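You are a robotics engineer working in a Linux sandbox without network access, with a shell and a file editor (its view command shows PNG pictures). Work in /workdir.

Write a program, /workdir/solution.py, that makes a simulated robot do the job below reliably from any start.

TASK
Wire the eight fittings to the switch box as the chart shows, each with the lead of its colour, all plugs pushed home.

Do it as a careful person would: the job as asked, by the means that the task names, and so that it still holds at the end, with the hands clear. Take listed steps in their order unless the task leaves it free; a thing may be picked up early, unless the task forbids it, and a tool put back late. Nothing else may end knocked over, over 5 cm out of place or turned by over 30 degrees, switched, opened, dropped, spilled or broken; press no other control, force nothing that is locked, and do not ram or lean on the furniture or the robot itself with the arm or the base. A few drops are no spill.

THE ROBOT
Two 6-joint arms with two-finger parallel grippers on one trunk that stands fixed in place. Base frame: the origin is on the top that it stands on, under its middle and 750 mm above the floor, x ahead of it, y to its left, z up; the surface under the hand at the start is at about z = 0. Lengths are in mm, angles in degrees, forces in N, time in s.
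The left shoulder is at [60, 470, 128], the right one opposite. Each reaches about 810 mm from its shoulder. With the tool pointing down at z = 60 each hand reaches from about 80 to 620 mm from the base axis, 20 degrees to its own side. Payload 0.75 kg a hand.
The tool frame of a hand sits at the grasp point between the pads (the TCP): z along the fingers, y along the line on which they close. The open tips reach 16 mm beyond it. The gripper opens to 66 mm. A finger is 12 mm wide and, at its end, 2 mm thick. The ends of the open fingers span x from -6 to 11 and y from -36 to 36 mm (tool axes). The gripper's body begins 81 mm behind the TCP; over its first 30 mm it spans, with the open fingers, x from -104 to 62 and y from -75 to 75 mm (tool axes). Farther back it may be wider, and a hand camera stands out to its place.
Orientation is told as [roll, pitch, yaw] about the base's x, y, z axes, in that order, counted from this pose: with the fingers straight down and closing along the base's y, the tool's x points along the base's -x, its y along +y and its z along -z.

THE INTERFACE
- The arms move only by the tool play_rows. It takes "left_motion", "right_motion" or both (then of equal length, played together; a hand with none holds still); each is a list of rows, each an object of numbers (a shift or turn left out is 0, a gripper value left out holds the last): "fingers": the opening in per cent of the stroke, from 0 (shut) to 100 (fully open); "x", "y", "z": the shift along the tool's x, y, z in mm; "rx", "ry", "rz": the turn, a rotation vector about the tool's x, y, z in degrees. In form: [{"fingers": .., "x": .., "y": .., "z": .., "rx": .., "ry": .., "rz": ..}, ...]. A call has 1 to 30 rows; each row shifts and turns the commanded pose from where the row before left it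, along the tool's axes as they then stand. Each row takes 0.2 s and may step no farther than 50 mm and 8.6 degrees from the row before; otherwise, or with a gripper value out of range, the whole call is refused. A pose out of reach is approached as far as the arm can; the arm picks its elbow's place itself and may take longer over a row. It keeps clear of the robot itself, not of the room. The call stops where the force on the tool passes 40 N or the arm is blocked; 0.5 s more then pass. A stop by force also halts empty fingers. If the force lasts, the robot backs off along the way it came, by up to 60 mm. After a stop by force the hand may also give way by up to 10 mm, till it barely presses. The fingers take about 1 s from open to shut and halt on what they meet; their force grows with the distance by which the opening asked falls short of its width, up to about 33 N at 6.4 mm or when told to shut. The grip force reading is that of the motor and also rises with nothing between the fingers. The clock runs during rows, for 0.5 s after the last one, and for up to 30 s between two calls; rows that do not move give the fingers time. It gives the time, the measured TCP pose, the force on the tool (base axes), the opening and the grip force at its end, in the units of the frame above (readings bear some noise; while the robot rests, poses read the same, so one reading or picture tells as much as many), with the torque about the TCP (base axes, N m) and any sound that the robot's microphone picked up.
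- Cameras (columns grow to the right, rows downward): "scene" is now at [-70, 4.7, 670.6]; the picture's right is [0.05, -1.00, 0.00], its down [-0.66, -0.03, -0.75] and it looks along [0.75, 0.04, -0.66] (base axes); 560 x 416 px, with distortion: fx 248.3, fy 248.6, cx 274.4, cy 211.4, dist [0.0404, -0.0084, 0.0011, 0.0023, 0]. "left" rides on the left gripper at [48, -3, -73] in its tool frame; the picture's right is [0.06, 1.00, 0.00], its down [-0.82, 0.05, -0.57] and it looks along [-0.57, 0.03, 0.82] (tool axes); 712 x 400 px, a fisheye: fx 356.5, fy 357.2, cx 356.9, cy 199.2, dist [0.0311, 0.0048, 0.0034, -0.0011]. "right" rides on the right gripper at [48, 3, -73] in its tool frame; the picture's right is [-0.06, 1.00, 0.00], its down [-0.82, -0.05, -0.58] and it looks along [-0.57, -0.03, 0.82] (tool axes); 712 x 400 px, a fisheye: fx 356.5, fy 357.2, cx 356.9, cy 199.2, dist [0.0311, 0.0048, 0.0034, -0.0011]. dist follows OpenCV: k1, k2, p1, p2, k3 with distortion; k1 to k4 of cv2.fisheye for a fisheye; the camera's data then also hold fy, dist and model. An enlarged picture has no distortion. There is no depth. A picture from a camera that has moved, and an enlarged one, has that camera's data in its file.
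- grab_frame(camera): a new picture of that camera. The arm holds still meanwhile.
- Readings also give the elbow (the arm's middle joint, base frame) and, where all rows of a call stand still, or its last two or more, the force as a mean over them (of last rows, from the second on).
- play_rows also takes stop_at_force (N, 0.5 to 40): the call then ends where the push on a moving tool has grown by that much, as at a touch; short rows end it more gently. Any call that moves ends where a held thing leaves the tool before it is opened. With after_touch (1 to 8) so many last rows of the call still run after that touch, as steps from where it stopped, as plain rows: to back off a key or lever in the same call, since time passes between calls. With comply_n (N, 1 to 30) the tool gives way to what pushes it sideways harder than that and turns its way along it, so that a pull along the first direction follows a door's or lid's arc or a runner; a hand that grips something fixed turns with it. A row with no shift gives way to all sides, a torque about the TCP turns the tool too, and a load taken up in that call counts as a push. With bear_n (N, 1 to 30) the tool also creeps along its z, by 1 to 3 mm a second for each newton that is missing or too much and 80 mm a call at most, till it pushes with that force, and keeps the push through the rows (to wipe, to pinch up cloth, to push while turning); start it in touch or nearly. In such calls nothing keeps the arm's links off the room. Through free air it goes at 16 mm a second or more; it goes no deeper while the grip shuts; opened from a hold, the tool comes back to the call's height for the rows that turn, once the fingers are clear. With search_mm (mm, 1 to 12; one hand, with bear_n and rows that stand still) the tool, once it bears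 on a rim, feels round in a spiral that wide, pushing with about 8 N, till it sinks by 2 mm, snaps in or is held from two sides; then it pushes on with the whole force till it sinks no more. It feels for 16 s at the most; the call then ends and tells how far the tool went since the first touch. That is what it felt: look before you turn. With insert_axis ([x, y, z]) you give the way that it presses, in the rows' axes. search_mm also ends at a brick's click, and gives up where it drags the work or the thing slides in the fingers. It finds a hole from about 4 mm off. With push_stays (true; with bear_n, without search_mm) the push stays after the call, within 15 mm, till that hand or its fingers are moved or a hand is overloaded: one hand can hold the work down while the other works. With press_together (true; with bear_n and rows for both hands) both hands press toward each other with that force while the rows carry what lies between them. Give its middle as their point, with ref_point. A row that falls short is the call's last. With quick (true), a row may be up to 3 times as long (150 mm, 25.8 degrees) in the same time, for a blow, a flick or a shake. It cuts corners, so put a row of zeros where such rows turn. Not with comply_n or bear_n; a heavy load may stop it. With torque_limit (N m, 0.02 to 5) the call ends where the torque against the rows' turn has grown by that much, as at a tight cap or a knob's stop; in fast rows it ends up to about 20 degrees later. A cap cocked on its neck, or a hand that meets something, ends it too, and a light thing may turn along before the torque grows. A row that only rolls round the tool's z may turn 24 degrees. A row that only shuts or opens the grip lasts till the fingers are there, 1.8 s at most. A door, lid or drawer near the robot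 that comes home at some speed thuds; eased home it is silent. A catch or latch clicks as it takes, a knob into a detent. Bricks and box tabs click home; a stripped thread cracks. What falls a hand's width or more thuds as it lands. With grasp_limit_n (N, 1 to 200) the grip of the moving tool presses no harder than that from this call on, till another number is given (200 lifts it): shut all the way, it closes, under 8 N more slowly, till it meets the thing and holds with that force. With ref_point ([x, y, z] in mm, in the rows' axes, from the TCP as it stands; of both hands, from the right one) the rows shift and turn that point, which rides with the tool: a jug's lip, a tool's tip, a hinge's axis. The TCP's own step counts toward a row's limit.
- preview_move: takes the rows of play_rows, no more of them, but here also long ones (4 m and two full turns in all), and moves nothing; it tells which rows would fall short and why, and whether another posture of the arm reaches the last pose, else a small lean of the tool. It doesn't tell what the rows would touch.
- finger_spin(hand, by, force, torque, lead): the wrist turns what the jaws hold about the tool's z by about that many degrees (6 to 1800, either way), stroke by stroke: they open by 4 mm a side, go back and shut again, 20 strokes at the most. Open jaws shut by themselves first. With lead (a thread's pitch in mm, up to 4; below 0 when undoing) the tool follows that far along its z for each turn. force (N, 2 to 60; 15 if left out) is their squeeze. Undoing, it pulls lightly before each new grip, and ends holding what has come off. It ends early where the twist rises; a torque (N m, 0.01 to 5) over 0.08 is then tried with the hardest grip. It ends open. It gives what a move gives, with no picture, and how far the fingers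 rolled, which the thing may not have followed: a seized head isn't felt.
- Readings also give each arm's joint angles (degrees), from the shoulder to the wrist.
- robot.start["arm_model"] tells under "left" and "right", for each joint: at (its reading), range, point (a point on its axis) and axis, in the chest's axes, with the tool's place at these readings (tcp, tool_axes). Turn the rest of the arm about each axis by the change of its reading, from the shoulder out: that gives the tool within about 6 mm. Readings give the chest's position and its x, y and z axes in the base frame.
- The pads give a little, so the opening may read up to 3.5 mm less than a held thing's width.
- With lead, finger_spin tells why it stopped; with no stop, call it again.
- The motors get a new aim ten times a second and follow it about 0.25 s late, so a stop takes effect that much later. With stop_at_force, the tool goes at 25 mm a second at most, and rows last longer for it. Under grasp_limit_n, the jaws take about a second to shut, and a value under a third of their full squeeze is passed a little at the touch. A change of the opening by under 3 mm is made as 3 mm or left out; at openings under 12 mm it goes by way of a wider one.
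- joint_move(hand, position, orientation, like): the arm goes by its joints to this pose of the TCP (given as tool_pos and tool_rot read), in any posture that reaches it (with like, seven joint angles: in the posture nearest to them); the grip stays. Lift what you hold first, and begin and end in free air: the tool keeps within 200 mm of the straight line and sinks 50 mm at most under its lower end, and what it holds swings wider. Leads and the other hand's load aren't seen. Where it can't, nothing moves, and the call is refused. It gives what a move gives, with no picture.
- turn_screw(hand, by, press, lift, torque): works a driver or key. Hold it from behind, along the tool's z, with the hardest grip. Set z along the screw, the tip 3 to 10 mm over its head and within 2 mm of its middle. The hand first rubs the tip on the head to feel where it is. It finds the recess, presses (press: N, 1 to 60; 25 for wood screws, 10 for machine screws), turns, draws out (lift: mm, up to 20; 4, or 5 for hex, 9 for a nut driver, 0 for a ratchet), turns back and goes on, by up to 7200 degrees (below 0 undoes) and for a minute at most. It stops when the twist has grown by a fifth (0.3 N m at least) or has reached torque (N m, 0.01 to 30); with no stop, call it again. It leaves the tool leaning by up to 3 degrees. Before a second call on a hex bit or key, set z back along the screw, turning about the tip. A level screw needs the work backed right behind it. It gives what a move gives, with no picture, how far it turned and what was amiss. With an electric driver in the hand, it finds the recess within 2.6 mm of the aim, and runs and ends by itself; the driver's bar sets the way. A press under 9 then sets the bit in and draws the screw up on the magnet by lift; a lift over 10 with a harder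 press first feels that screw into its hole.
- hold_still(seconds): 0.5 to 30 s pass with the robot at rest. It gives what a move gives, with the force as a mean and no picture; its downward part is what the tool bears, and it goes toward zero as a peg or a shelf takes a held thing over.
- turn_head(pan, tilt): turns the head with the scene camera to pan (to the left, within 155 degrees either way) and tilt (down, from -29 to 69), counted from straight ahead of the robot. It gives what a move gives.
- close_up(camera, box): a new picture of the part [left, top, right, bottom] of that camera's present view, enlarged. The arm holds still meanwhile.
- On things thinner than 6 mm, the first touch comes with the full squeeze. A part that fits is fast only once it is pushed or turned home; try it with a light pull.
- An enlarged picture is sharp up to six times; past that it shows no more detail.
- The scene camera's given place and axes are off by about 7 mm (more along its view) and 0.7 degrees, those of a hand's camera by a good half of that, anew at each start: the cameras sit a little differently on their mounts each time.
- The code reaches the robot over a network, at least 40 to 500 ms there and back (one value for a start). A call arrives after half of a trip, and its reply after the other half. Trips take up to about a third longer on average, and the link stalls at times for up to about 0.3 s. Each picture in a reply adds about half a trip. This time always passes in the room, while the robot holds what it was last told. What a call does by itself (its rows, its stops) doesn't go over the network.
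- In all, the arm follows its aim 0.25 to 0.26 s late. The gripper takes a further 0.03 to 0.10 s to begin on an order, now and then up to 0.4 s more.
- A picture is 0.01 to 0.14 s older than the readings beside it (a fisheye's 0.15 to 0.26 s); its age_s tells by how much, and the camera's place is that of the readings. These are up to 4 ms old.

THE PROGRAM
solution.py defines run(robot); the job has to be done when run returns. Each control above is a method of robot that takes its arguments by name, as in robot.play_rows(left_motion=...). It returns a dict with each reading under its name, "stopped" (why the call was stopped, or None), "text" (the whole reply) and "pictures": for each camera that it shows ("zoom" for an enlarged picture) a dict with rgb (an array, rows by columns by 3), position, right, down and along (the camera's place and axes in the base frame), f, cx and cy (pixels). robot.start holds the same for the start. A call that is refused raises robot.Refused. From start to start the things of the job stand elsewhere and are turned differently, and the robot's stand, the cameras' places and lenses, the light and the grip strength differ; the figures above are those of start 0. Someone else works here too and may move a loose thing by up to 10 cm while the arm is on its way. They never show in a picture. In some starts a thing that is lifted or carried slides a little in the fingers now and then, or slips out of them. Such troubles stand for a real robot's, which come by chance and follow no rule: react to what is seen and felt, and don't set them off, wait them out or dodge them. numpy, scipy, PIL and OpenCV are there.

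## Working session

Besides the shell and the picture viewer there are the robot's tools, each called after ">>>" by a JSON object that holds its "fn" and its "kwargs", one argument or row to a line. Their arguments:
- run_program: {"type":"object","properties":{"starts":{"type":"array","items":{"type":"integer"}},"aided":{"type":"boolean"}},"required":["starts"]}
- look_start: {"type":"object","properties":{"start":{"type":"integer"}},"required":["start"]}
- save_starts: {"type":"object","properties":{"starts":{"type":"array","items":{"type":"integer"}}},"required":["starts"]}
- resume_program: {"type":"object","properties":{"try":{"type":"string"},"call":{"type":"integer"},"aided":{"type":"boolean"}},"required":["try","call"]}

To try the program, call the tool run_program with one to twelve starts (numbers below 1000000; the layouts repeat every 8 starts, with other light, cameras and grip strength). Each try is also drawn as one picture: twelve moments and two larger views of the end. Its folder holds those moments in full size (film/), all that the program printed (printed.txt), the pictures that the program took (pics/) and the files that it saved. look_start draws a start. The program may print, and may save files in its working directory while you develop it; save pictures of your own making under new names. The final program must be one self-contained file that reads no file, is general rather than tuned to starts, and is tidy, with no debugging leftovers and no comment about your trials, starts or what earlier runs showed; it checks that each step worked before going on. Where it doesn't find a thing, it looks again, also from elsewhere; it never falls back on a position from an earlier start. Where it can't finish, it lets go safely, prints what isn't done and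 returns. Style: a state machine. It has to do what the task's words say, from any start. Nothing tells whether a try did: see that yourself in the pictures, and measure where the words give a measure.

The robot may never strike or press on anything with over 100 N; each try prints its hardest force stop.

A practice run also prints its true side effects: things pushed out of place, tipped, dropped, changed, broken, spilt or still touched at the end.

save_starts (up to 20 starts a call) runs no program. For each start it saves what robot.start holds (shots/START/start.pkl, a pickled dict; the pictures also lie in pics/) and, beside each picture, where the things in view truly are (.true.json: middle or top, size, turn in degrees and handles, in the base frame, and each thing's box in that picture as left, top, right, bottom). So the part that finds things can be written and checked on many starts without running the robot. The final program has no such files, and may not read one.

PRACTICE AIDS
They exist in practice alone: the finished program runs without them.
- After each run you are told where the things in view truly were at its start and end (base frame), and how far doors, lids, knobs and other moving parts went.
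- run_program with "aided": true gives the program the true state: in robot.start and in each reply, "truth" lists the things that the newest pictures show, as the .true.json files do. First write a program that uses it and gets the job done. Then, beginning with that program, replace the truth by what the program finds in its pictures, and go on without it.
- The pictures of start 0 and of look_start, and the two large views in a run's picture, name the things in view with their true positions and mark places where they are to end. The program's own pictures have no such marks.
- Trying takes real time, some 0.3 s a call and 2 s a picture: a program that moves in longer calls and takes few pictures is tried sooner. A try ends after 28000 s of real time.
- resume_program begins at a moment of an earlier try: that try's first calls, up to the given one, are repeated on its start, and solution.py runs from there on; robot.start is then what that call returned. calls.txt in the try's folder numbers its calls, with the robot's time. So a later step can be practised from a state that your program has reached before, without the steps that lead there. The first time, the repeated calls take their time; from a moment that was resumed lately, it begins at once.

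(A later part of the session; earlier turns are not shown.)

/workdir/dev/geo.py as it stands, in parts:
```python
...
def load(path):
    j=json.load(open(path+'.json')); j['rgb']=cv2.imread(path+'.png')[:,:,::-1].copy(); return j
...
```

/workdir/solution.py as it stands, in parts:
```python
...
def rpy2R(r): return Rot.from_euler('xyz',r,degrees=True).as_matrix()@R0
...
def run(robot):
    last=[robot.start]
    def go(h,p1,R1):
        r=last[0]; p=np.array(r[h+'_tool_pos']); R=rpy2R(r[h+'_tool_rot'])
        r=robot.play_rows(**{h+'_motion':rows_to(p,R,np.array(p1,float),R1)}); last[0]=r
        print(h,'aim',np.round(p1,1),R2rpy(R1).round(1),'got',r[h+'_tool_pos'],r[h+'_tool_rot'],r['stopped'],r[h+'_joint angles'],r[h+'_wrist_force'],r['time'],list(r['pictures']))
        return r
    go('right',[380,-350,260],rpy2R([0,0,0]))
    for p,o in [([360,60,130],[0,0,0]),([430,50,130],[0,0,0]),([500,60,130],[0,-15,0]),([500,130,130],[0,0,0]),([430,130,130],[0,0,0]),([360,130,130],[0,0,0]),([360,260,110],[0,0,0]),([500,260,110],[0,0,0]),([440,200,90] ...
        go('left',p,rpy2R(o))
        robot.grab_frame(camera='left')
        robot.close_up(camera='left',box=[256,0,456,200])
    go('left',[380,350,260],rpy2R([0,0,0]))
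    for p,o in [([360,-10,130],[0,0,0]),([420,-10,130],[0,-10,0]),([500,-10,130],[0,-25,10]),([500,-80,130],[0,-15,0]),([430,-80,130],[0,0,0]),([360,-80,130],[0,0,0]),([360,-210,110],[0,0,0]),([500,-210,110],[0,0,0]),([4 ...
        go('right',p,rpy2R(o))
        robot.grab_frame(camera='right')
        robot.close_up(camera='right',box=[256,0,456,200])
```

View /workdir/tmp/m.png

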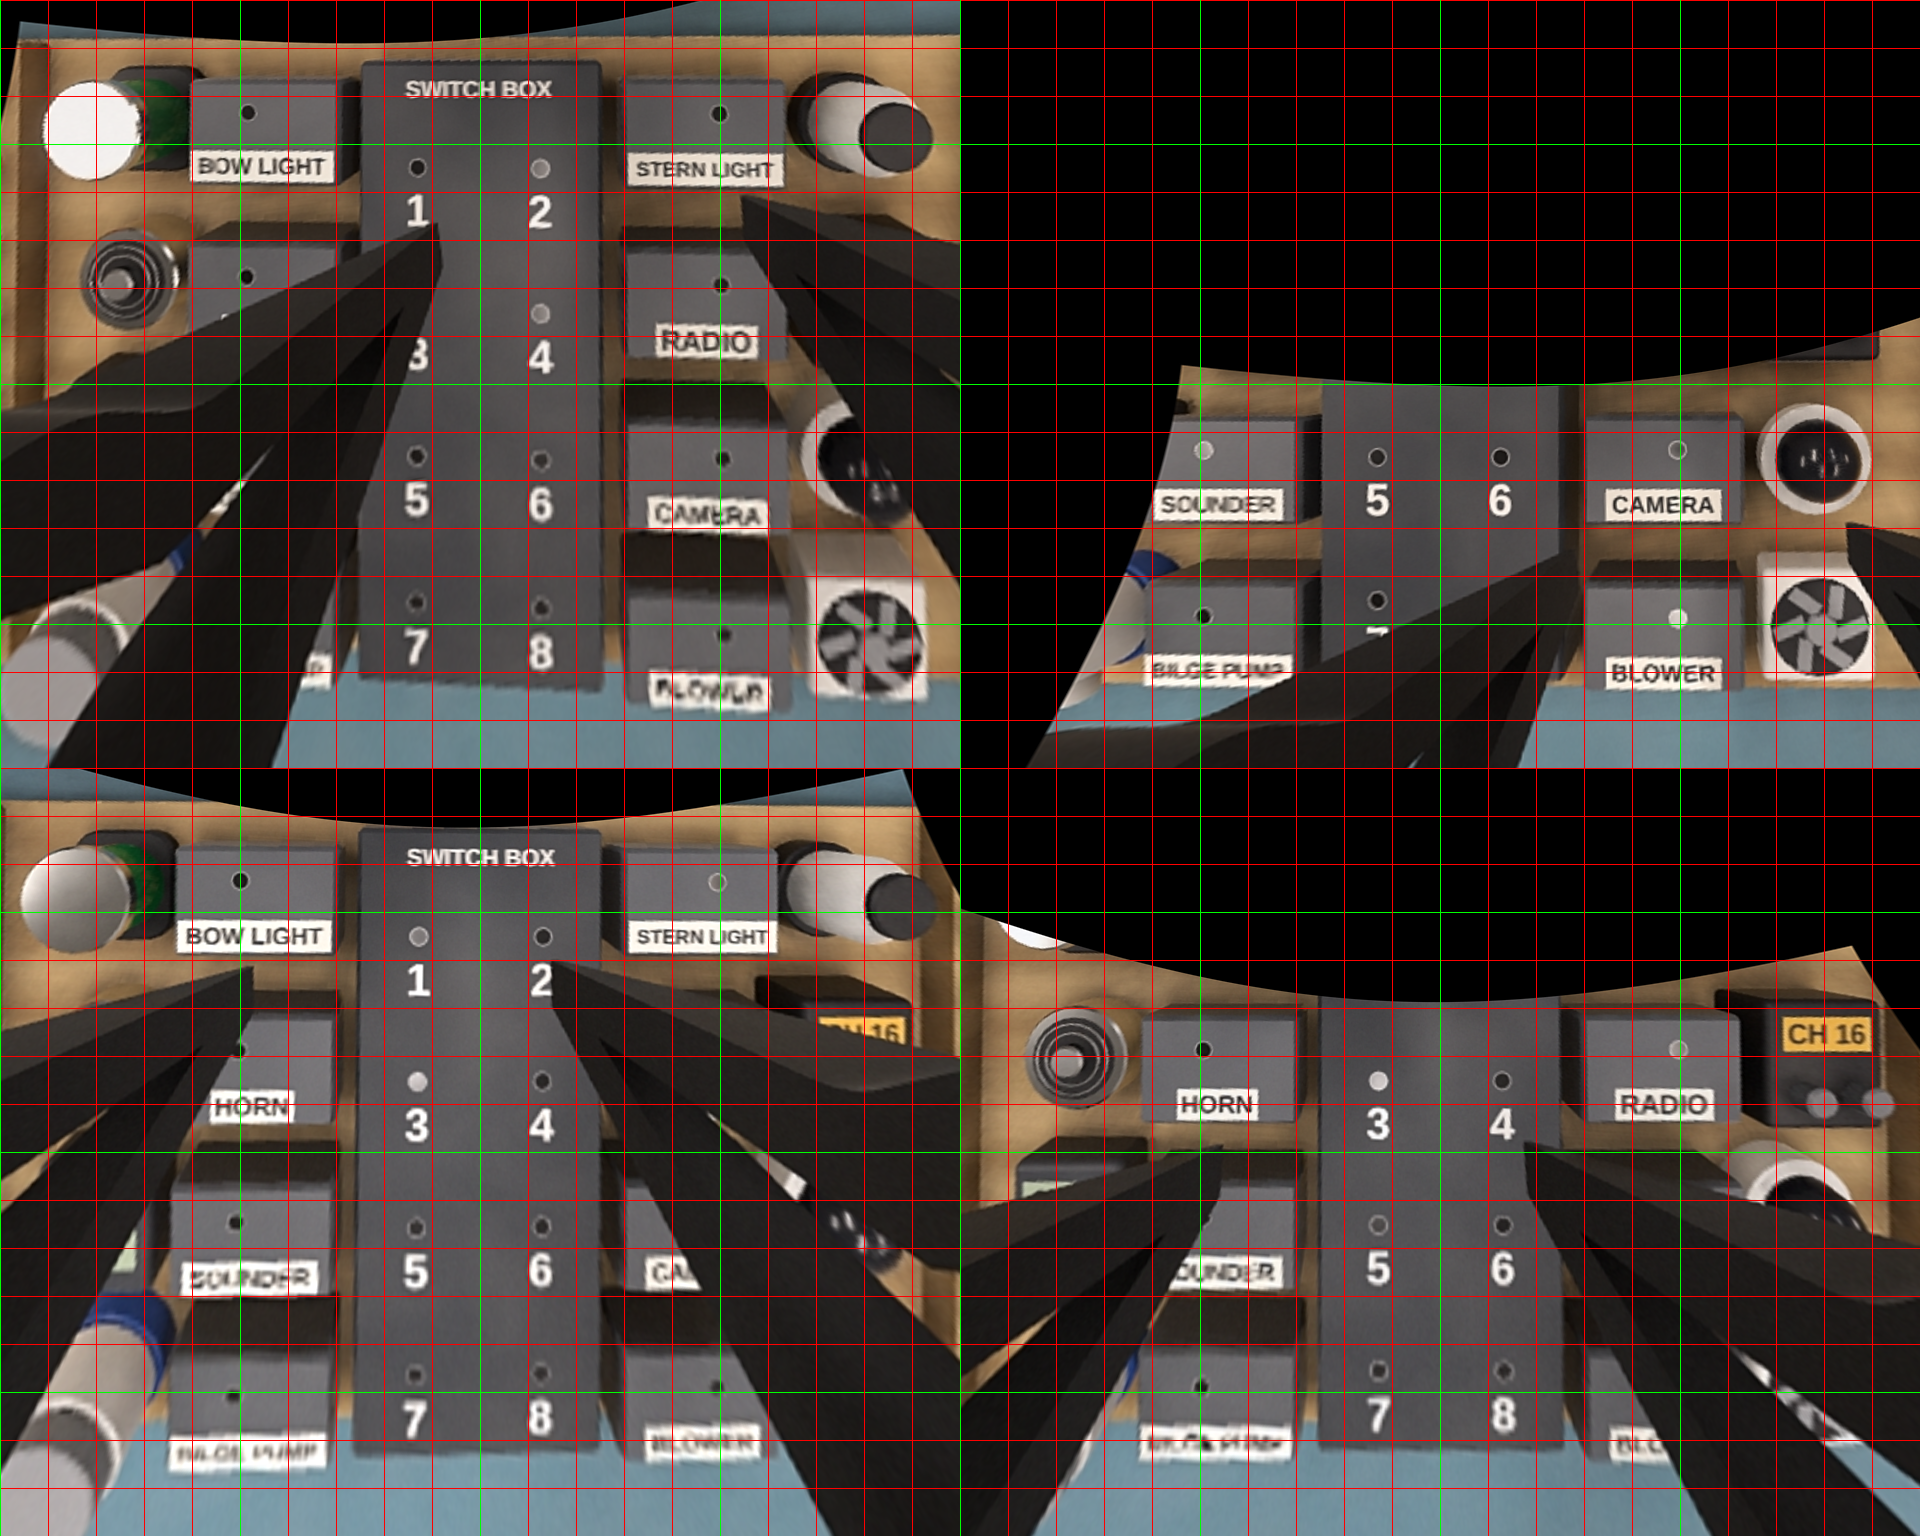

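```bash
cd /workdir; python3 - <<'EOF'
s=open('solution.py').read()
i=s.index("    go('right',[380")
s=s[:i]+'''    go('right',[380,-350,260],rpy2R([0,0,0]))
    R=rpy2R([0,-15,-60])
    go('left',[460,110,110],R)
    p0=np.array(last[0]['left_tool_pos']); tot=np.zeros(3)
    def step(ds,tag='',**kw):
        nonlocal tot
        rows=[dict(zip('xyz',map(float,R.T@np.array(d,float)))) for d in ds]
        r=robot.play_rows(left_motion=rows,**kw); tot=tot+np.sum(ds,0)
        print(tag,tot.round(1),(np.array(r['left_tool_pos'])-p0).round(1),r['left_tool_rot'],r['left_wrist_force'],r['time'])
    for i in range(3): step([[0,0,0]],'zero')
    for ax in range(3):
        e=np.eye(3)[ax]
        for i in range(7): step([e],'+')
        for i in range(10): step([-e],'-')
        step([3*e],'+3')
    for k in range(3):
        for d in ([2,0,0],[0,2,0],[0,0,-2],[-2,-2,2]):
            w=np.array([1,1,1.])*[1,-1,1]
            step([np.array(d)+8*w,0*w,-14*w,0*w,10*w,0*w,-6*w,0*w,3*w,-1*w,0*w],'dither')
    step([[0,0,0]]*10,'wait')
    step([[0,0,-2]]*5,'slow')
    step([[0,0,2]]*5,'slow')
    step([[0,0,-2]]*5,'slow',stop_at_force=10)
    step([[0,0,0]]*10,'wait')
'''
open('solution.py','w').write(s)
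EOF
```

```text
(no output)
```

>>> {"fn": "run_program", "kwargs": {
  "starts": [4]
}}

```text
start 4: the program ran to its end; ended at 103 s after 76 calls; force stops 0; side effects: none; picture: runs/010_start4/film.png
truly, at the start (base frame, mm): grey lead middle [495.0, -306.0, 21.0]; grey plug middle [512.0, -217.0, 31.0], turned -90.0 degrees; grey plug middle [478.0, -217.0, 31.0], turned -90.0 degrees; orange lead middle [355.0, -306.0, 21.0]; orange plug middle [372.0, -217.0, 31.0], turned -90.0 degrees; orange plug middle [338.0, -217.0, 31.0], turned -90.0 degrees; purple lead middle [565.0, -306.0, 21.0]; purple plug middle [582.0, -217.0, 31.0], turned -90.0 degrees; purple plug middle [548.0, -217.0, 31.0], turned -90.0 degrees; brown lead middle [425.0, -306.0, 21.0]; brown plug middle [442.0, -217.0, 31.0], turned -90.0 degrees; brown plug middle [408.0, -217.0, 31.0], turned -90.0 degrees; white lead middle [425.0, 356.0, 21.0]; white plug middle [443.0, 267.0, 31.0], turned 90.0 degrees; white plug middle [407.0, 267.0, 31.0], turned 90.0 degrees; red lead middle [565.0, 356.0, 21.0]
truly, at the end (base frame, mm): grey lead middle [495.0, -306.0, 21.0]; grey plug middle [512.0, -217.0, 31.0], turned -90.0 degrees; grey plug middle [478.0, -217.0, 31.0], turned -90.0 degrees; orange lead middle [355.0, -306.0, 21.0]; orange plug middle [372.0, -217.0, 31.0], turned -90.0 degrees; orange plug middle [338.0, -217.0, 31.0], turned -90.0 degrees; purple lead middle [565.0, -306.0, 21.0]; purple plug middle [582.0, -217.0, 31.0], turned -90.0 degrees; purple plug middle [548.0, -217.0, 31.0], turned -90.0 degrees; brown lead middle [425.0, -306.0, 21.0]; brown plug middle [442.0, -217.0, 31.0], turned -90.0 degrees; brown plug middle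 [408.0, -217.0, 31.0], turned -90.0 degrees; white lead middle [425.0, 356.0, 21.0]; white plug middle [443.0, 267.0, 31.0], turned 90.0 degrees; white plug middle [407.0, 267.0, 31.0], turned 90.0 degrees; red lead middle [565.0, 356.0, 21.0]
 3.1 -8.3] [-0.6, -14.4, -59.8] [-1.6, 1.2, 0.2] 44.4
+ [0. 0. 5.] [ 0.2  3.5 -8.2] [-0.6, -14.3, -59.8] [-1.4, 0.3, -0.9] 45.3
+ [0. 0. 6.] [-0.2  3.7 -8.1] [-0.7, -14.2, -59.8] [-0.5, -0.9, -1.1] 46.2
+ [0. 0. 7.] [-0.6  3.9 -7.6] [-0.7, -14.1, -59.8] [-0.6, 0.2, -0.7] 47.2
- [0. 0. 6.] [-0.4  3.9 -7.3] [-0.7, -14.1, -59.8] [-1.0, 0.4, -1.1] 48.1
- [0. 0. 5.] [ 0.   3.2 -6.9] [-0.6, -14.3, -59.8] [0.2, -0.5, -0.2] 49.0
- [0. 0. 4.] [ 0.5  2.8 -6.7] [-0.6, -14.5, -59.8] [0.3, 0.1, 0.2] 50.0
- [0. 0. 3.] [ 0.5  3.  -6.6] [-0.5, -14.5, -59.8] [-0.5, 0.1, -0.4] 50.9
- [0. 0. 2.] [ 1.4  2.2 -6.5] [-0.4, -14.8, -59.8] [-0.4, -1.1, 0.1] 51.8
- [0. 0. 1.] [ 1.9  1.8 -6.7] [-0.4, -15.0, -59.8] [1.7, -1.8, 1.2] 52.8
- [0. 0. 0.] [ 2.2  1.7 -6.6] [-0.3, -15.1, -59.8] [1.0, -1.7, 0.2] 53.7
- [ 0.  0. -1.] [ 2.1  1.9 -7.3] [-0.3, -15.1, -59.8] [2.0, -0.5, 0.3] 54.6
- [ 0.  0. -2.] [ 2.2  1.8 -7.4] [-0.3, -15.2, -59.8] [1.5, -0.2, 0.6] 55.5
- [ 0.  0. -3.] [ 2.5  1.6 -7.6] [-0.2, -15.3, -59.8] [1.2, -1.2, 0.0] 56.6
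+3 [0. 0. 0.] [ 1.1  2.7 -9.4] [-0.4, -14.8, -59.8] [0.3, -0.4, 0.3] 57.5
dither [2. 0. 0.] [  0.8   2.6 -13.9] [-0.6, -14.3, -60.0] [-1.4, 1.1, -0.9] 60.5
dither [2. 2. 0.] [  0.4   3.2 -14.3] [-0.7, -14.2, -60.1] [0.0, 0.2, -0.1] 63.4
dither [ 2.  2. -2.] [  0.8   3.3 -15.1] [-0.6, -14.3, -60.2] [0.5, -0.1, -0.2] 66.3
dither [0. 0. 0.] [  1.    3.3 -14.3] [-0.6, -14.2, -59.7] [0.1, -0.6, 0.0] 69.2
dither [2. 0. 0.] [  0.8   3.3 -11.1] [-0.5, -14.5, -60.1] [-1.1, 1.1, -1.0] 72.2
dither [2. 2. 0.] [  0.2   3.9 -14.1] [-0.6, -14.3, -60.2] [-0.6, 0.2, 0.3] 75.1
dither [ 2.  2. -2.] [  0.2   4.3 -16.3] [-0.6, -14.2, -60.1] [-0.1, -0.3, -1.8] 78.1
dither [0. 0. 0.] [ -0.2   4.9 -15.2] [-0.6, -14.3, -59.8] [-0.6, 0.9, 0.8] 81.0
dither [2. 0. 0.] [  1.5   3.4 -12.3] [-0.5, -14.5, -59.9] [-0.6, 0.3, -1.1] 83.9
dither [2. 2. 0.] [  0.3   4.3 -13.6] [-0.5, -14.4, -60.2] [-1.3, 0.5, -0.1] 86.8
dither [ 2.  2. -2.] [ -0.1   4.7 -16.3] [-0.6, -14.3, -60.2] [-1.0, 0.3, -1.2] 89.8
dither [0. 0. 0.] [  0.1   4.8 -16.2] [-0.6, -14.2, -59.9] [-0.8, 0.2, -0.5] 92.7
wait [0. 0. 0.] [  0.6   4.9 -15.5] [-0.6, -14.2, -59.9] [-1.3, 0.3, -0.4] 95.5
slow [  0.   0. -10.] [  3.2   2.8 -16.3] [-0.2, -15.3, -59.8] [0.7, -0.7, 1.1] 97.2
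slow [0. 0. 0.] [ -0.4   4.9 -17.2] [-0.6, -14.1, -59.9] [-0.7, 0.7, -1.5] 98.9
slow [  0.   0. -10.] [  3.    2.3 -16. ] [-0.2, -15.3, -59.8] [-0.1, -1.3, 1.1] 100.7
wait [  0.   0. -10.] [  2.8   2.3 -16.5] [-0.2, -15.2, -59.8] [0.3, 0.1, 0.2] 103.4
```

```bash
cd /workdir; D=$(ls -d runs/*_start4 | tail -1); head -45 $D/printed.txt
```

```text
right aim [ 380 -350  260] [0. 0. 0.] got [383.2, -348.9, 259.5] [0.2, 0.3, -0.1] None [20.4, -2.3, 0.0, 86.8, 0.3, 95.7, 20.5] [2.5, 1.8, 0.9] 1.9 []
left aim [460 110 110] [  0. -15. -60.] got [457.3, 107.6, 116.4] [0.1, -15.5, -60.1] None [40.5, 27.8, 0.0, 73.1, 5.5, 64.6, -21.3] [-0.3, 0.6, 2.0] 4.3 []
zero [0. 0. 0.] [-0.7 -0.7 -0.3] [-0.1, -15.5, -60.2] [-0.4, -0.6, 0.1] 5.2
zero [0. 0. 0.] [-0.6 -0.6 -0.5] [-0.1, -15.5, -60.2] [-0.2, -0.3, -0.4] 6.2
zero [0. 0. 0.] [-0.6 -0.5 -0.7] [-0.1, -15.5, -60.2] [0.1, 0.5, 0.7] 7.1
+ [1. 0. 0.] [-0.7 -0.4 -2.4] [-0.2, -15.3, -60.2] [-0.5, 0.8, 0.9] 8.0
+ [2. 0. 0.] [-0.6 -0.2 -3.9] [-0.2, -15.2, -60.2] [-1.3, 1.4, 0.2] 9.0
+ [3. 0. 0.] [-0.2  0.5 -5.2] [-0.3, -15.0, -60.1] [-3.4, 1.8, -0.9] 9.9
+ [4. 0. 0.] [ 0.7  0.7 -6. ] [-0.3, -14.9, -60.1] [-2.6, 2.1, -0.8] 10.8
+ [5. 0. 0.] [ 2.5  1.2 -5.7] [-0.3, -14.9, -60.2] [-2.0, 1.5, 0.5] 11.8
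+ [6. 0. 0.] [ 2.8  1.4 -5.7] [-0.3, -14.9, -60.1] [-1.9, 1.4, 0.2] 12.7
+ [7. 0. 0.] [ 3.5  1.7 -6. ] [-0.3, -14.8, -60.1] [-2.2, 1.9, -0.8] 13.6
- [6. 0. 0.] [ 3.8  1.5 -6.2] [-0.3, -14.8, -60.1] [-2.2, 1.2, 0.1] 14.6
- [5. 0. 0.] [ 4.6  1.1 -6.1] [-0.3, -15.0, -60.1] [-0.5, -0.4, -0.4] 15.5
- [4. 0. 0.] [ 4.8  1.1 -6.2] [-0.3, -15.0, -60.1] [0.2, -0.2, 0.0] 16.4
- [3. 0. 0.] [ 4.3  1.5 -7.4] [-0.3, -15.0, -60.1] [1.9, -0.8, 0.6] 17.4
- [2. 0. 0.] [ 4.2  1.6 -7.6] [-0.3, -14.9, -60.1] [1.0, -1.1, 0.1] 18.3
- [1. 0. 0.] [ 3.9  1.7 -9. ] [-0.3, -14.9, -60.0] [1.6, -0.9, 0.7] 19.2
- [0. 0. 0.] [ 3.7  2.1 -9.7] [-0.3, -14.8, -60.0] [2.3, -1.4, 0.2] 20.1
- [-1.  0.  0.] [  2.7   2.7 -11.7] [-0.4, -14.6, -60.0] [1.7, -1.1, 0.3] 21.1
- [-2.  0.  0.] [  2.2   3.2 -13. ] [-0.5, -14.5, -59.9] [2.6, -2.2, 0.9] 22.0
- [-3.  0.  0.] [  1.4   3.7 -14.1] [-0.5, -14.4, -59.8] [2.3, -2.2, 1.1] 22.9
+3 [0. 0. 0.] [  0.9   4.  -14.1] [-0.6, -14.3, -59.8] [1.0, -0.8, -1.0] 23.9
+ [0. 1. 0.] [  0.9   4.  -13.9] [-0.6, -14.3, -59.9] [0.0, -0.5, -1.2] 24.8
+ [0. 2. 0.] [  1.1   3.8 -13.7] [-0.5, -14.4, -59.8] [2.8, -2.7, 0.5] 25.7
+ [0. 3. 0.] [  1.1   3.8 -13.7] [-0.5, -14.4, -59.8] [2.2, -2.3, 1.0] 26.7
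+ [0. 4. 0.] [  1.    3.9 -13.6] [-0.5, -14.4, -60.0] [1.6, -2.4, 0.5] 27.6
+ [0. 5. 0.] [  0.4   4.2 -15. ] [-0.5, -14.3, -60.1] [1.9, -2.1, -0.6] 28.5
+ [0. 6. 0.] [  0.1   5.5 -15.8] [-0.6, -14.2, -60.1] [2.5, -2.5, -0.6] 29.5
+ [0. 7. 0.] [  0.4   5.8 -15.8] [-0.5, -14.3, -60.1] [2.6, -3.1, -0.3] 30.4
- [0. 6. 0.] [  0.    6.1 -15.8] [-0.6, -14.2, -60.1] [2.2, -1.9, -0.1] 31.3
- [0. 5. 0.] [ -0.3   6.3 -15.7] [-0.6, -14.1, -60.1] [0.8, 0.0, -0.5] 32.3
- [0. 4. 0.] [ -0.1   6.2 -15.4] [-0.6, -14.2, -60.1] [1.0, 0.0, -0.6] 33.2
- [0. 3. 0.] [ -0.2   6.3 -15.3] [-0.6, -14.2, -60.1] [1.1, 0.1, -0.6] 34.1
- [0. 2. 0.] [  0.3   5.9 -13.3] [-0.6, -14.2, -60.0] [-2.0, 1.6, -0.7] 35.1
- [0. 1. 0.] [  0.4   5.7 -13.1] [-0.6, -14.3, -59.9] [-1.1, 1.4, -1.2] 36.0
- [0. 0. 0.] [  1.1   5.4 -11.6] [-0.6, -14.4, -59.8] [-1.4, 1.1, -0.7] 37.0
- [ 0. -1.  0.] [  1.5   4.5 -10.7] [-0.5, -14.6, -59.8] [-2.7, 0.9, -1.3] 37.9
- [ 0. -2.  0.] [ 2.2  3.6 -8.7] [-0.5, -14.8, -59.7] [-1.4, 1.1, -0.3] 38.8
- [ 0. -3.  0.] [ 1.4  2.4 -8.5] [-0.4, -14.8, -59.7] [-1.9, 2.5, -1.3] 39.7
+3 [0. 0. 0.] [ 1.4  2.3 -8.4] [-0.4, -14.8, -59.8] [0.0, 0.6, -0.5] 40.7
+ [0. 0. 1.] [ 1.4  2.3 -8.3] [-0.4, -14.8, -59.8] [0.5, -0.1, -0.5] 41.6
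+ [0. 0. 2.] [ 1.   2.6 -8.4] [-0.5, -14.7, -59.8] [-1.0, -0.6, -0.5] 42.5
+ [0. 0. 3.] [ 0.7  2.7 -8.4] [-0.5, -14.5, -59.8] [-1.1, 0.4, -0.3] 43.5
+ [0. 0. 4.] [ 0.2  3.1 -8.3] [-0.6, -14.4, -59.8] [-1.6, 1.2, 0.2] 44.4
```

```bash
cd /workdir; cat > dev/kin.py <<'EOF'
import numpy as np
from scipy.spatial.transform import Rotation as Rot
DOWN = np.diag([-1.0, 1.0, -1.0])
def turn(v):
    return Rot.from_rotvec(v, degrees=True).as_matrix()
def turn_of(R):
    return Rot.from_matrix(R).as_rotvec(degrees=True)
def pose(p, R):
    T = np.eye(4); T[:3, :3] = R; T[:3, 3] = p; return T
def from_angles(a):
    return Rot.from_euler('xyz', a, degrees=True).as_matrix() @ DOWN
def to_angles(R):
    return Rot.from_matrix(R @ DOWN).as_euler('xyz', degrees=True)
class Chain:
    def __init__(self, start, side):
        m = start['arm_model'][side]
        used = [0, 1, 3, 4, 5, 6]
        chest = np.array(start['chest position'])
        self.at = np.array(m['at'])[used]
        self.range = np.array(m['range'])[used]
        self.points = np.array(m['point'])[used] + chest
        self.axes = np.array(m['axis'])[used]
        self.axes /= np.linalg.norm(self.axes, axis=1)[:, None]
        self.tool = pose(np.array(m['tcp']) + chest, Rot.from_matrix(np.array(m['tool_axes']).T).as_matrix())
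    def forward(self, q):
        T = np.eye(4); pts = []; axes = []
        for p, a, R in zip(self.points, self.axes, turn(self.axes * (q - self.at)[:, None])):
            pts.append(T[:3, :3] @ p + T[:3, 3]); axes.append(T[:3, :3] @ a)
            T = T @ pose(p - R @ p, R)
        T = T @ self.tool
        pts = np.array(pts); axes = np.array(axes)
        J = np.vstack([np.radians(np.cross(axes, T[:3, 3] - pts)).T, axes.T])
        return T, J, pts
    def inverse(self, T, q):
        q = np.array(q, float)
        for _ in range(60):
            F, J, _p = self.forward(q)
            e = np.r_[T[:3, 3] - F[:3, 3], turn_of(T[:3, :3] @ F[:3, :3].T)]
            if np.abs(e).max() < 1e-3: return q
            dq = np.linalg.solve(J.T @ J + 1e-4 * np.eye(6), J.T @ e)
            q = np.clip(q + dq * min(1, 20 / np.abs(dq).max()), *self.range.T)
        return None
EOF
cat > dev/exp_fric.py <<'EOF'
import pickle
def run(robot):
    log=[]
    for side,P in (('left',[([460,110,110],[0,-15,-60]),([400,260,110],[0,-15,-90])]),('right',[([520,-20,110],[0,-25,60])])):
        ch=Chain(robot.start,side)
        for p,o in P:
            r=robot.joint_move(hand=side,position=p,orientation=o)
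            cmd=pose(p,from_angles(o)); q0=ch.inverse(cmd,np.array(r[side+'_joint angles'])[[0,1,3,4,5,6]])
            log.append((side,q0,r))
            def goq(qs):
                nonlocal cmd
                rows=[]
                for q in qs:
                    T=ch.forward(q)[0]; D=np.linalg.inv(cmd)@T; cmd=T
                    rows.append(dict(zip(['x','y','z','rx','ry','rz'],map(float,[*D[:3,3],*turn_of(D[:3,:3])]))))
                r=robot.play_rows(**{side+'_motion':rows}); log.append((side,qs[-1],r))
            amp=np.array([1,1,-1.5,2,1,2])
            for a in list(np.arange(0,2.1,.25))+[2,2]+list(np.arange(2,-2.1,-.25))+[-2,-2]+list(np.arange(-2,0.1,.25))+[2,-2,1,-1,2,0,-2,0]:
                goq([q0+a*amp]*2)
        robot.joint_move(hand=side,position=[380,350*(1 if side=='left' else -1),260],orientation=[0,0,0])
    pickle.dump((robot.start,log),open('log.pkl','wb'))
EOF
cat dev/kin.py dev/exp_fric.py > solution.py
```

```text
(no output)
```

>>> {"fn": "run_program", "kwargs": {
  "starts": [4,13]
}}

```text
start 4: the program crashed; ended at 47 s after 42 calls; force stops 0; side effects: none; picture: runs/011_start4/film.png
truly, at the start (base frame, mm): grey lead middle [495.0, -306.0, 21.0]; grey plug middle [512.0, -217.0, 31.0], turned -90.0 degrees; grey plug middle [478.0, -217.0, 31.0], turned -90.0 degrees; orange lead middle [355.0, -306.0, 21.0]; orange plug middle [372.0, -217.0, 31.0], turned -90.0 degrees; orange plug middle [338.0, -217.0, 31.0], turned -90.0 degrees; purple lead middle [565.0, -306.0, 21.0]; purple plug middle [582.0, -217.0, 31.0], turned -90.0 degrees; purple plug middle [548.0, -217.0, 31.0], turned -90.0 degrees; brown lead middle [425.0, -306.0, 21.0]; brown plug middle [442.0, -217.0, 31.0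], turned -90.0 degrees; brown plug middle [408.0, -217.0, 31.0], turned -90.0 degrees; white lead middle [425.0, 356.0, 21.0]; white plug middle [443.0, 267.0, 31.0], turned 90.0 degrees; white plug middle [407.0, 267.0, 31.0], turned 90.0 degrees; red lead middle [565.0, 356.0, 21.0]
truly, at the end (base frame, mm): grey lead middle [495.0, -306.0, 21.0]; grey plug middle [512.0, -217.0, 31.0], turned -90.0 degrees; grey plug middle [478.0, -217.0, 31.0], turned -90.0 degrees; orange lead middle [355.0, -306.0, 21.0]; orange plug middle [372.0, -217.0, 31.0], turned -90.0 degrees; orange plug middle [338.0, -217.0, 31.0], turned -90.0 degrees; purple lead middle [565.0, -306.0, 21.0]; purple plug middle [582.0, -217.0, 31.0], turned -90.0 degrees; purple plug middle [548.0, -217.0, 31.0], turned -90.0 degrees; brown lead middle [425.0, -306.0, 21.0]; brown plug middle [442.0, -217.0, 31.0], turned -90.0 degrees; brown plug middle [408.0, -217.0, 31.0], turned -90.0 degrees; white lead middle [425.0, 356.0, 21.0]; white plug middle [443.0, 267.0, 31.0], turned 90.0 degrees; white plug middle [407.0, 267.0, 31.0], turned 90.0 degrees; red lead middle [565.0, 356.0, 21.0]
Traceback (most recent call last):
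  File "solution.py", line 61, in run
    goq([q0+a*amp]*2)
    ~~~^^^^^^^^^^^^^^
  File "solution.py", line 58, in goq
    r=robot.play_rows(**{side+'_motion':rows}); log.append((side,qs[-1],r))
Refused: row 1 steps farther than a row can; nothing moved

start 13: the program crashed; ended at 57 s after 42 calls; force stops 0; side effects: none; picture: runs/011_start13/film.png
truly, at the start (base frame, mm): grey lead middle [495.0, -306.0, 21.0]; grey plug middle [512.0, -217.0, 31.0], turned -90.0 degrees; grey plug middle [478.0, -217.0, 31.0], turned -90.0 degrees; orange lead middle [355.0, -306.0, 21.0]; orange plug middle [372.0, -217.0, 31.0], turned -90.0 degrees; orange plug middle [338.0, -217.0, 31.0], turned -90.0 degrees; purple lead middle [565.0, -306.0, 21.0]; purple plug middle [582.0, -217.0, 31.0], turned -90.0 degrees; purple plug middle [548.0, -217.0, 31.0], turned -90.0 degrees; brown lead middle [425.0, -306.0, 21.0]; brown plug middle [442.0, -217.0, 31.0], turned -90.0 degrees; brown plug middle [408.0, -217.0, 31.0], turned -90.0 degrees; white lead middle [425.0, 356.0, 21.0]; white plug middle [443.0, 267.0, 31.0], turned 90.0 degrees; white plug middle [407.0, 267.0, 31.0], turned 90.0 degrees; red lead middle [565.0, 356.0, 21.0]
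truly, at the end (base frame, mm): grey lead middle [495.0, -306.0, 21.0]; grey plug middle [512.0, -217.0, 31.0], turned -90.0 degrees; grey plug middle [478.0, -217.0, 31.0], turned -90.0 degrees; orange lead middle [355.0, -306.0, 21.0]; orange plug middle [372.0, -217.0, 31.0], turned -90.0 degrees; orange plug middle [338.0, -217.0, 31.0], turned -90.0 degrees; purple lead middle [565.0, -306.0, 21.0]; purple plug middle [582.0, -217.0, 31.0], turned -90.0 degrees; purple plug middle [548.0, -217.0, 31.0], turned -90.0 degrees; brown lead middle [425.0, -306.0, 21.0]; brown plug middle [442.0, -217.0, 31.0], turned -90.0 degrees; brown plug middle [408.0, -217.0, 31.0], turned -90.0 degrees; white lead middle [425.0, 356.0, 21.0]; white plug middle [443.0, 267.0, 31.0], turned 90.0 degrees; white plug middle [407.0, 267.0, 31.0], turned 90.0 degrees; red lead middle [565.0, 356.0, 21.0]
Traceback (most recent call last):
  File "solution.py", line 61, in run
    goq([q0+a*amp]*2)
    ~~~^^^^^^^^^^^^^^
  File "solution.py", line 58, in goq
    r=robot.play_rows(**{side+'_motion':rows}); log.append((side,qs[-1],r))
Refused: row 1 steps farther than a row can; nothing moved
```

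```bash
cd /workdir; python3 - <<'EOF'
s=open('dev/exp_fric.py').read()
s=s.replace("goq([q0+a*amp]*2)","goq([q0+(a0+(a-a0)*t)*amp for t in ((.5,1) if abs(a-a0)<1 else (.25,.5,.75,1))]); a0=a").replace("            amp=","            a0=0\n            amp=")
open('dev/exp_fric.py','w').write(s)
EOF
cat dev/kin.py dev/exp_fric.py > solution.py
```

```text
(no output)
```

>>> {"fn": "run_program", "kwargs": {
  "starts": [4,13]
}}

```text
start 4: the program ran to its end; ended at 180 s after 146 calls; force stops 0; side effects: none; picture: runs/012_start4/film.png
truly, at the start (base frame, mm): grey lead middle [495.0, -306.0, 21.0]; grey plug middle [512.0, -217.0, 31.0], turned -90.0 degrees; grey plug middle [478.0, -217.0, 31.0], turned -90.0 degrees; orange lead middle [355.0, -306.0, 21.0]; orange plug middle [372.0, -217.0, 31.0], turned -90.0 degrees; orange plug middle [338.0, -217.0, 31.0], turned -90.0 degrees; purple lead middle [565.0, -306.0, 21.0]; purple plug middle [582.0, -217.0, 31.0], turned -90.0 degrees; purple plug middle [548.0, -217.0, 31.0], turned -90.0 degrees; brown lead middle [425.0, -306.0, 21.0]; brown plug middle [442.0, -217.0, 31.0], turned -90.0 degrees; brown plug middle [408.0, -217.0, 31.0], turned -90.0 degrees; white lead middle [425.0, 356.0, 21.0]; white plug middle [443.0, 267.0, 31.0], turned 90.0 degrees; white plug middle [407.0, 267.0, 31.0], turned 90.0 degrees; red lead middle [565.0, 356.0, 21.0]
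truly, at the end (base frame, mm): grey lead middle [495.0, -306.0, 21.0]; grey plug middle [512.0, -217.0, 31.0], turned -90.0 degrees; grey plug middle [478.0, -217.0, 31.0], turned -90.0 degrees; orange lead middle [355.0, -306.0, 21.0]; orange plug middle [372.0, -217.0, 31.0], turned -90.0 degrees; orange plug middle [338.0, -217.0, 31.0], turned -90.0 degrees; purple lead middle [565.0, -306.0, 21.0]; purple plug middle [582.0, -217.0, 31.0], turned -90.0 degrees; purple plug middle [548.0, -217.0, 31.0], turned -90.0 degrees; brown lead middle [425.0, -306.0, 21.0]; brown plug middle [442.0, -217.0, 31.0], turned -90.0 degrees; brown plug middle [408.0, -217.0, 31.0], turned -90.0 degrees; white lead middle [425.0, 356.0, 21.0]; white plug middle [443.0, 267.0, 31.0], turned 90.0 degrees; white plug middle [407.0, 267.0, 31.0], turned 90.0 degrees; red lead middle [565.0, 356.0, 21.0]

start 13: the program ran to its end; ended at 211 s after 146 calls; force stops 0; side effects: none; picture: runs/012_start13/film.png
truly, at the start (base frame, mm): grey lead middle [495.0, -306.0, 21.0]; grey plug middle [512.0, -217.0, 31.0], turned -90.0 degrees; grey plug middle [478.0, -217.0, 31.0], turned -90.0 degrees; orange lead middle [355.0, -306.0, 21.0]; orange plug middle [372.0, -217.0, 31.0], turned -90.0 degrees; orange plug middle [338.0, -217.0, 31.0], turned -90.0 degrees; purple lead middle [565.0, -306.0, 21.0]; purple plug middle [582.0, -217.0, 31.0], turned -90.0 degrees; purple plug middle [548.0, -217.0, 31.0], turned -90.0 degrees; brown lead middle [425.0, -306.0, 21.0]; brown plug middle [442.0, -217.0, 31.0], turned -90.0 degrees; brown plug middle [408.0, -217.0, 31.0], turned -90.0 degrees; white lead middle [425.0, 356.0, 21.0]; white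 plug middle [443.0, 267.0, 31.0], turned 90.0 degrees; white plug middle [407.0, 267.0, 31.0], turned 90.0 degrees; red lead middle [565.0, 356.0, 21.0]
truly, at the end (base frame, mm): grey lead middle [495.0, -306.0, 21.0]; grey plug middle [512.0, -217.0, 31.0], turned -90.0 degrees; grey plug middle [478.0, -217.0, 31.0], turned -90.0 degrees; orange lead middle [355.0, -306.0, 21.0]; orange plug middle [372.0, -217.0, 31.0], turned -90.0 degrees; orange plug middle [338.0, -217.0, 31.0], turned -90.0 degrees; purple lead middle [565.0, -306.0, 21.0]; purple plug middle [582.0, -217.0, 31.0], turned -90.0 degrees; purple plug middle [548.0, -217.0, 31.0], turned -90.0 degrees; brown lead middle [425.0, -306.0, 21.0]; brown plug middle [442.0, -217.0, 31.0], turned -90.0 degrees; brown plug middle [408.0, -217.0, 31.0], turned -90.0 degrees; white lead middle [425.0, 356.0, 21.0]; white plug middle [443.0, 267.0, 31.0], turned 90.0 degrees; white plug middle [407.0, 267.0, 31.0], turned 90.0 degrees; red lead middle [565.0, 356.0, 21.0]
```

```bash
cd /workdir; cat > dev/an_fric.py <<'EOF'
import sys; sys.path.insert(0,'dev')
from kin import *
import pickle,glob,cv2
np.set_printoptions(precision=2,suppress=True,linewidth=200)
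W=np.full((6*170,6*300,3),255,np.uint8); col=0
for f in sorted(glob.glob('runs/012*/log.pkl')):
    st,log=pickle.load(open(f,'rb')); n=len(log)//3
    for s in range(3):
        L=log[s*n:(s+1)*n]; side=L[0][0]; ch=Chain(st,side); rows=[]
        for _,qc,r in L:
            qr=np.array(r[side+'_joint angles'])[[0,1,3,4,5,6]]
            q=ch.inverse(pose(r[side+'_tool_pos'],from_angles(r[side+'_tool_rot'])),qr)
            rows.append((qc,q,qr))
        qc,q,qr=map(np.array,zip(*rows))
        print(f,side,'q-qr',(q-qr).mean(0),(q-qr).std(0))
        e=qc-q
        print('  up',e[9:12].mean(0),'down',e[24:28].mean(0),'big',e[-8],e[-7],e[-4],e[-2])
        for j in range(6):
            x=((qc[:,j]-qc[0,j])*32+150+col*300).astype(int); y=(j*170+85-e[:,j]*60).astype(int)
            cv2.line(W,(col*300,j*170+85),(col*300+290,j*170+85),(200,200,200))
            for i in range(1,n): cv2.line(W,(x[i-1],y[i-1]),(x[i],y[i]),(255,0,0) if i<n-8 else (0,0,255)); cv2.circle(W,(x[i],y[i]),2,(0,0,0),-1)
        col+=1
cv2.imwrite('tmp/m.png',W)
EOF
python3 dev/an_fric.py
```

```text
runs/012_start13/log.pkl left q-qr [-0.01 -0.02  0.03  0.02 -0.01 -0.03] [0.04 0.04 0.07 0.04 0.07 0.05]
  up [ 0.24 -0.46 -1.32  0.21  0.41  0.53] down [-0.2  -1.98 -0.08 -0.14 -0.25 -0.21] big [ 0.31 -0.4  -1.36  0.1   0.36  0.64] [-0.32 -1.85 -0.17 -0.12 -0.09 -0.64] [ 0.16 -0.15 -1.74  0.18  0.42  0.38] [-0.26 -1.84 -0.26 -0.07 -0.07 -0.3 ]
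runs/012_start13/log.pkl left q-qr [-0.02 -0.02  0.01  0.   -0.01 -0.03] [0.03 0.04 0.05 0.05 0.05 0.06]
  up [ 0.42 -0.31 -0.84  0.48 -0.16  0.25] down [-0.27 -1.41 -0.07 -0.07 -0.09 -0.3 ] big [ 0.31 -0.18 -1.18  0.34 -0.01  0.67] [-0.1  -1.52  0.06 -0.1  -0.26 -0.27] [ 0.41 -0.22 -1.01  0.29 -0.03  0.76] [-0.24 -1.3  -0.13 -0.15 -0.08 -0.19]
runs/012_start13/log.pkl right q-qr [ 0.01  0.04 -0.08 -0.    0.04  0.02] [0.03 0.06 0.1  0.04 0.08 0.06]
  up [ 0.31 -0.85 -0.71  0.27 -0.04  0.44] down [-0.23 -2.15 -0.66 -0.1  -0.12 -0.29] big [ 0.23 -0.73 -0.85  0.09 -0.17  0.43] [-0.03 -2.96  1.04 -0.35 -0.95 -0.07] [ 0.33 -0.5  -1.34  0.28  0.15  0.41] [-0.14 -2.53  0.12 -0.17 -0.28 -0.22]
runs/012_start4/log.pkl left q-qr [ 0.01 -0.    0.03 -0.01 -0.03 -0.01] [0.04 0.04 0.06 0.04 0.06 0.05]
  up [ 0.21 -0.39 -1.3   0.48  0.42  0.19] down [-0.42 -2.06  0.05  0.07 -0.28 -0.43] big [ 0.22 -0.25 -1.4   0.39  0.24  0.31] [-0.14 -2.19  0.06 -0.28 -0.13 -0.18] [ 0.16 -0.18 -1.53  0.42  0.32  0.16] [-0.51 -1.98 -0.15  0.09 -0.19 -0.21]
runs/012_start4/log.pkl left q-qr [ 0.    0.    0.01 -0.   -0.01  0.  ] [0.03 0.04 0.04 0.05 0.05 0.06]
  up [ 0.5  -0.25 -1.01  0.32 -0.04  0.51] down [-0.42 -1.46  0.01 -0.04 -0.11 -0.37] big [ 0.28 -0.15 -1.19  0.44  0.29  0.21] [-0.36 -1.62  0.05 -0.17  0.02 -0.48] [ 0.25 -0.12 -1.19  0.47  0.1  -0.05] [-0.4  -1.35 -0.23  0.07  0.04 -0.43]
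runs/012_start4/log.pkl right q-qr [ 0.   -0.01  0.05  0.   -0.02  0.01] [0.03 0.06 0.11 0.04 0.07 0.05]
  up [ 0.33 -0.64 -0.85  0.33  0.23  0.28] down [-0.15 -2.12 -0.6  -0.25  0.07 -0.15] big [ 0.2  -0.42 -1.3   0.37  0.15  0.34] [-0.14 -2.29 -0.19 -0.04 -0.39 -0.35] [ 0.13 -0.13 -1.78  0.52  0.21  0.06] [-0.18 -2.47  0.14 -0.22 -0.61 -0.33]
```

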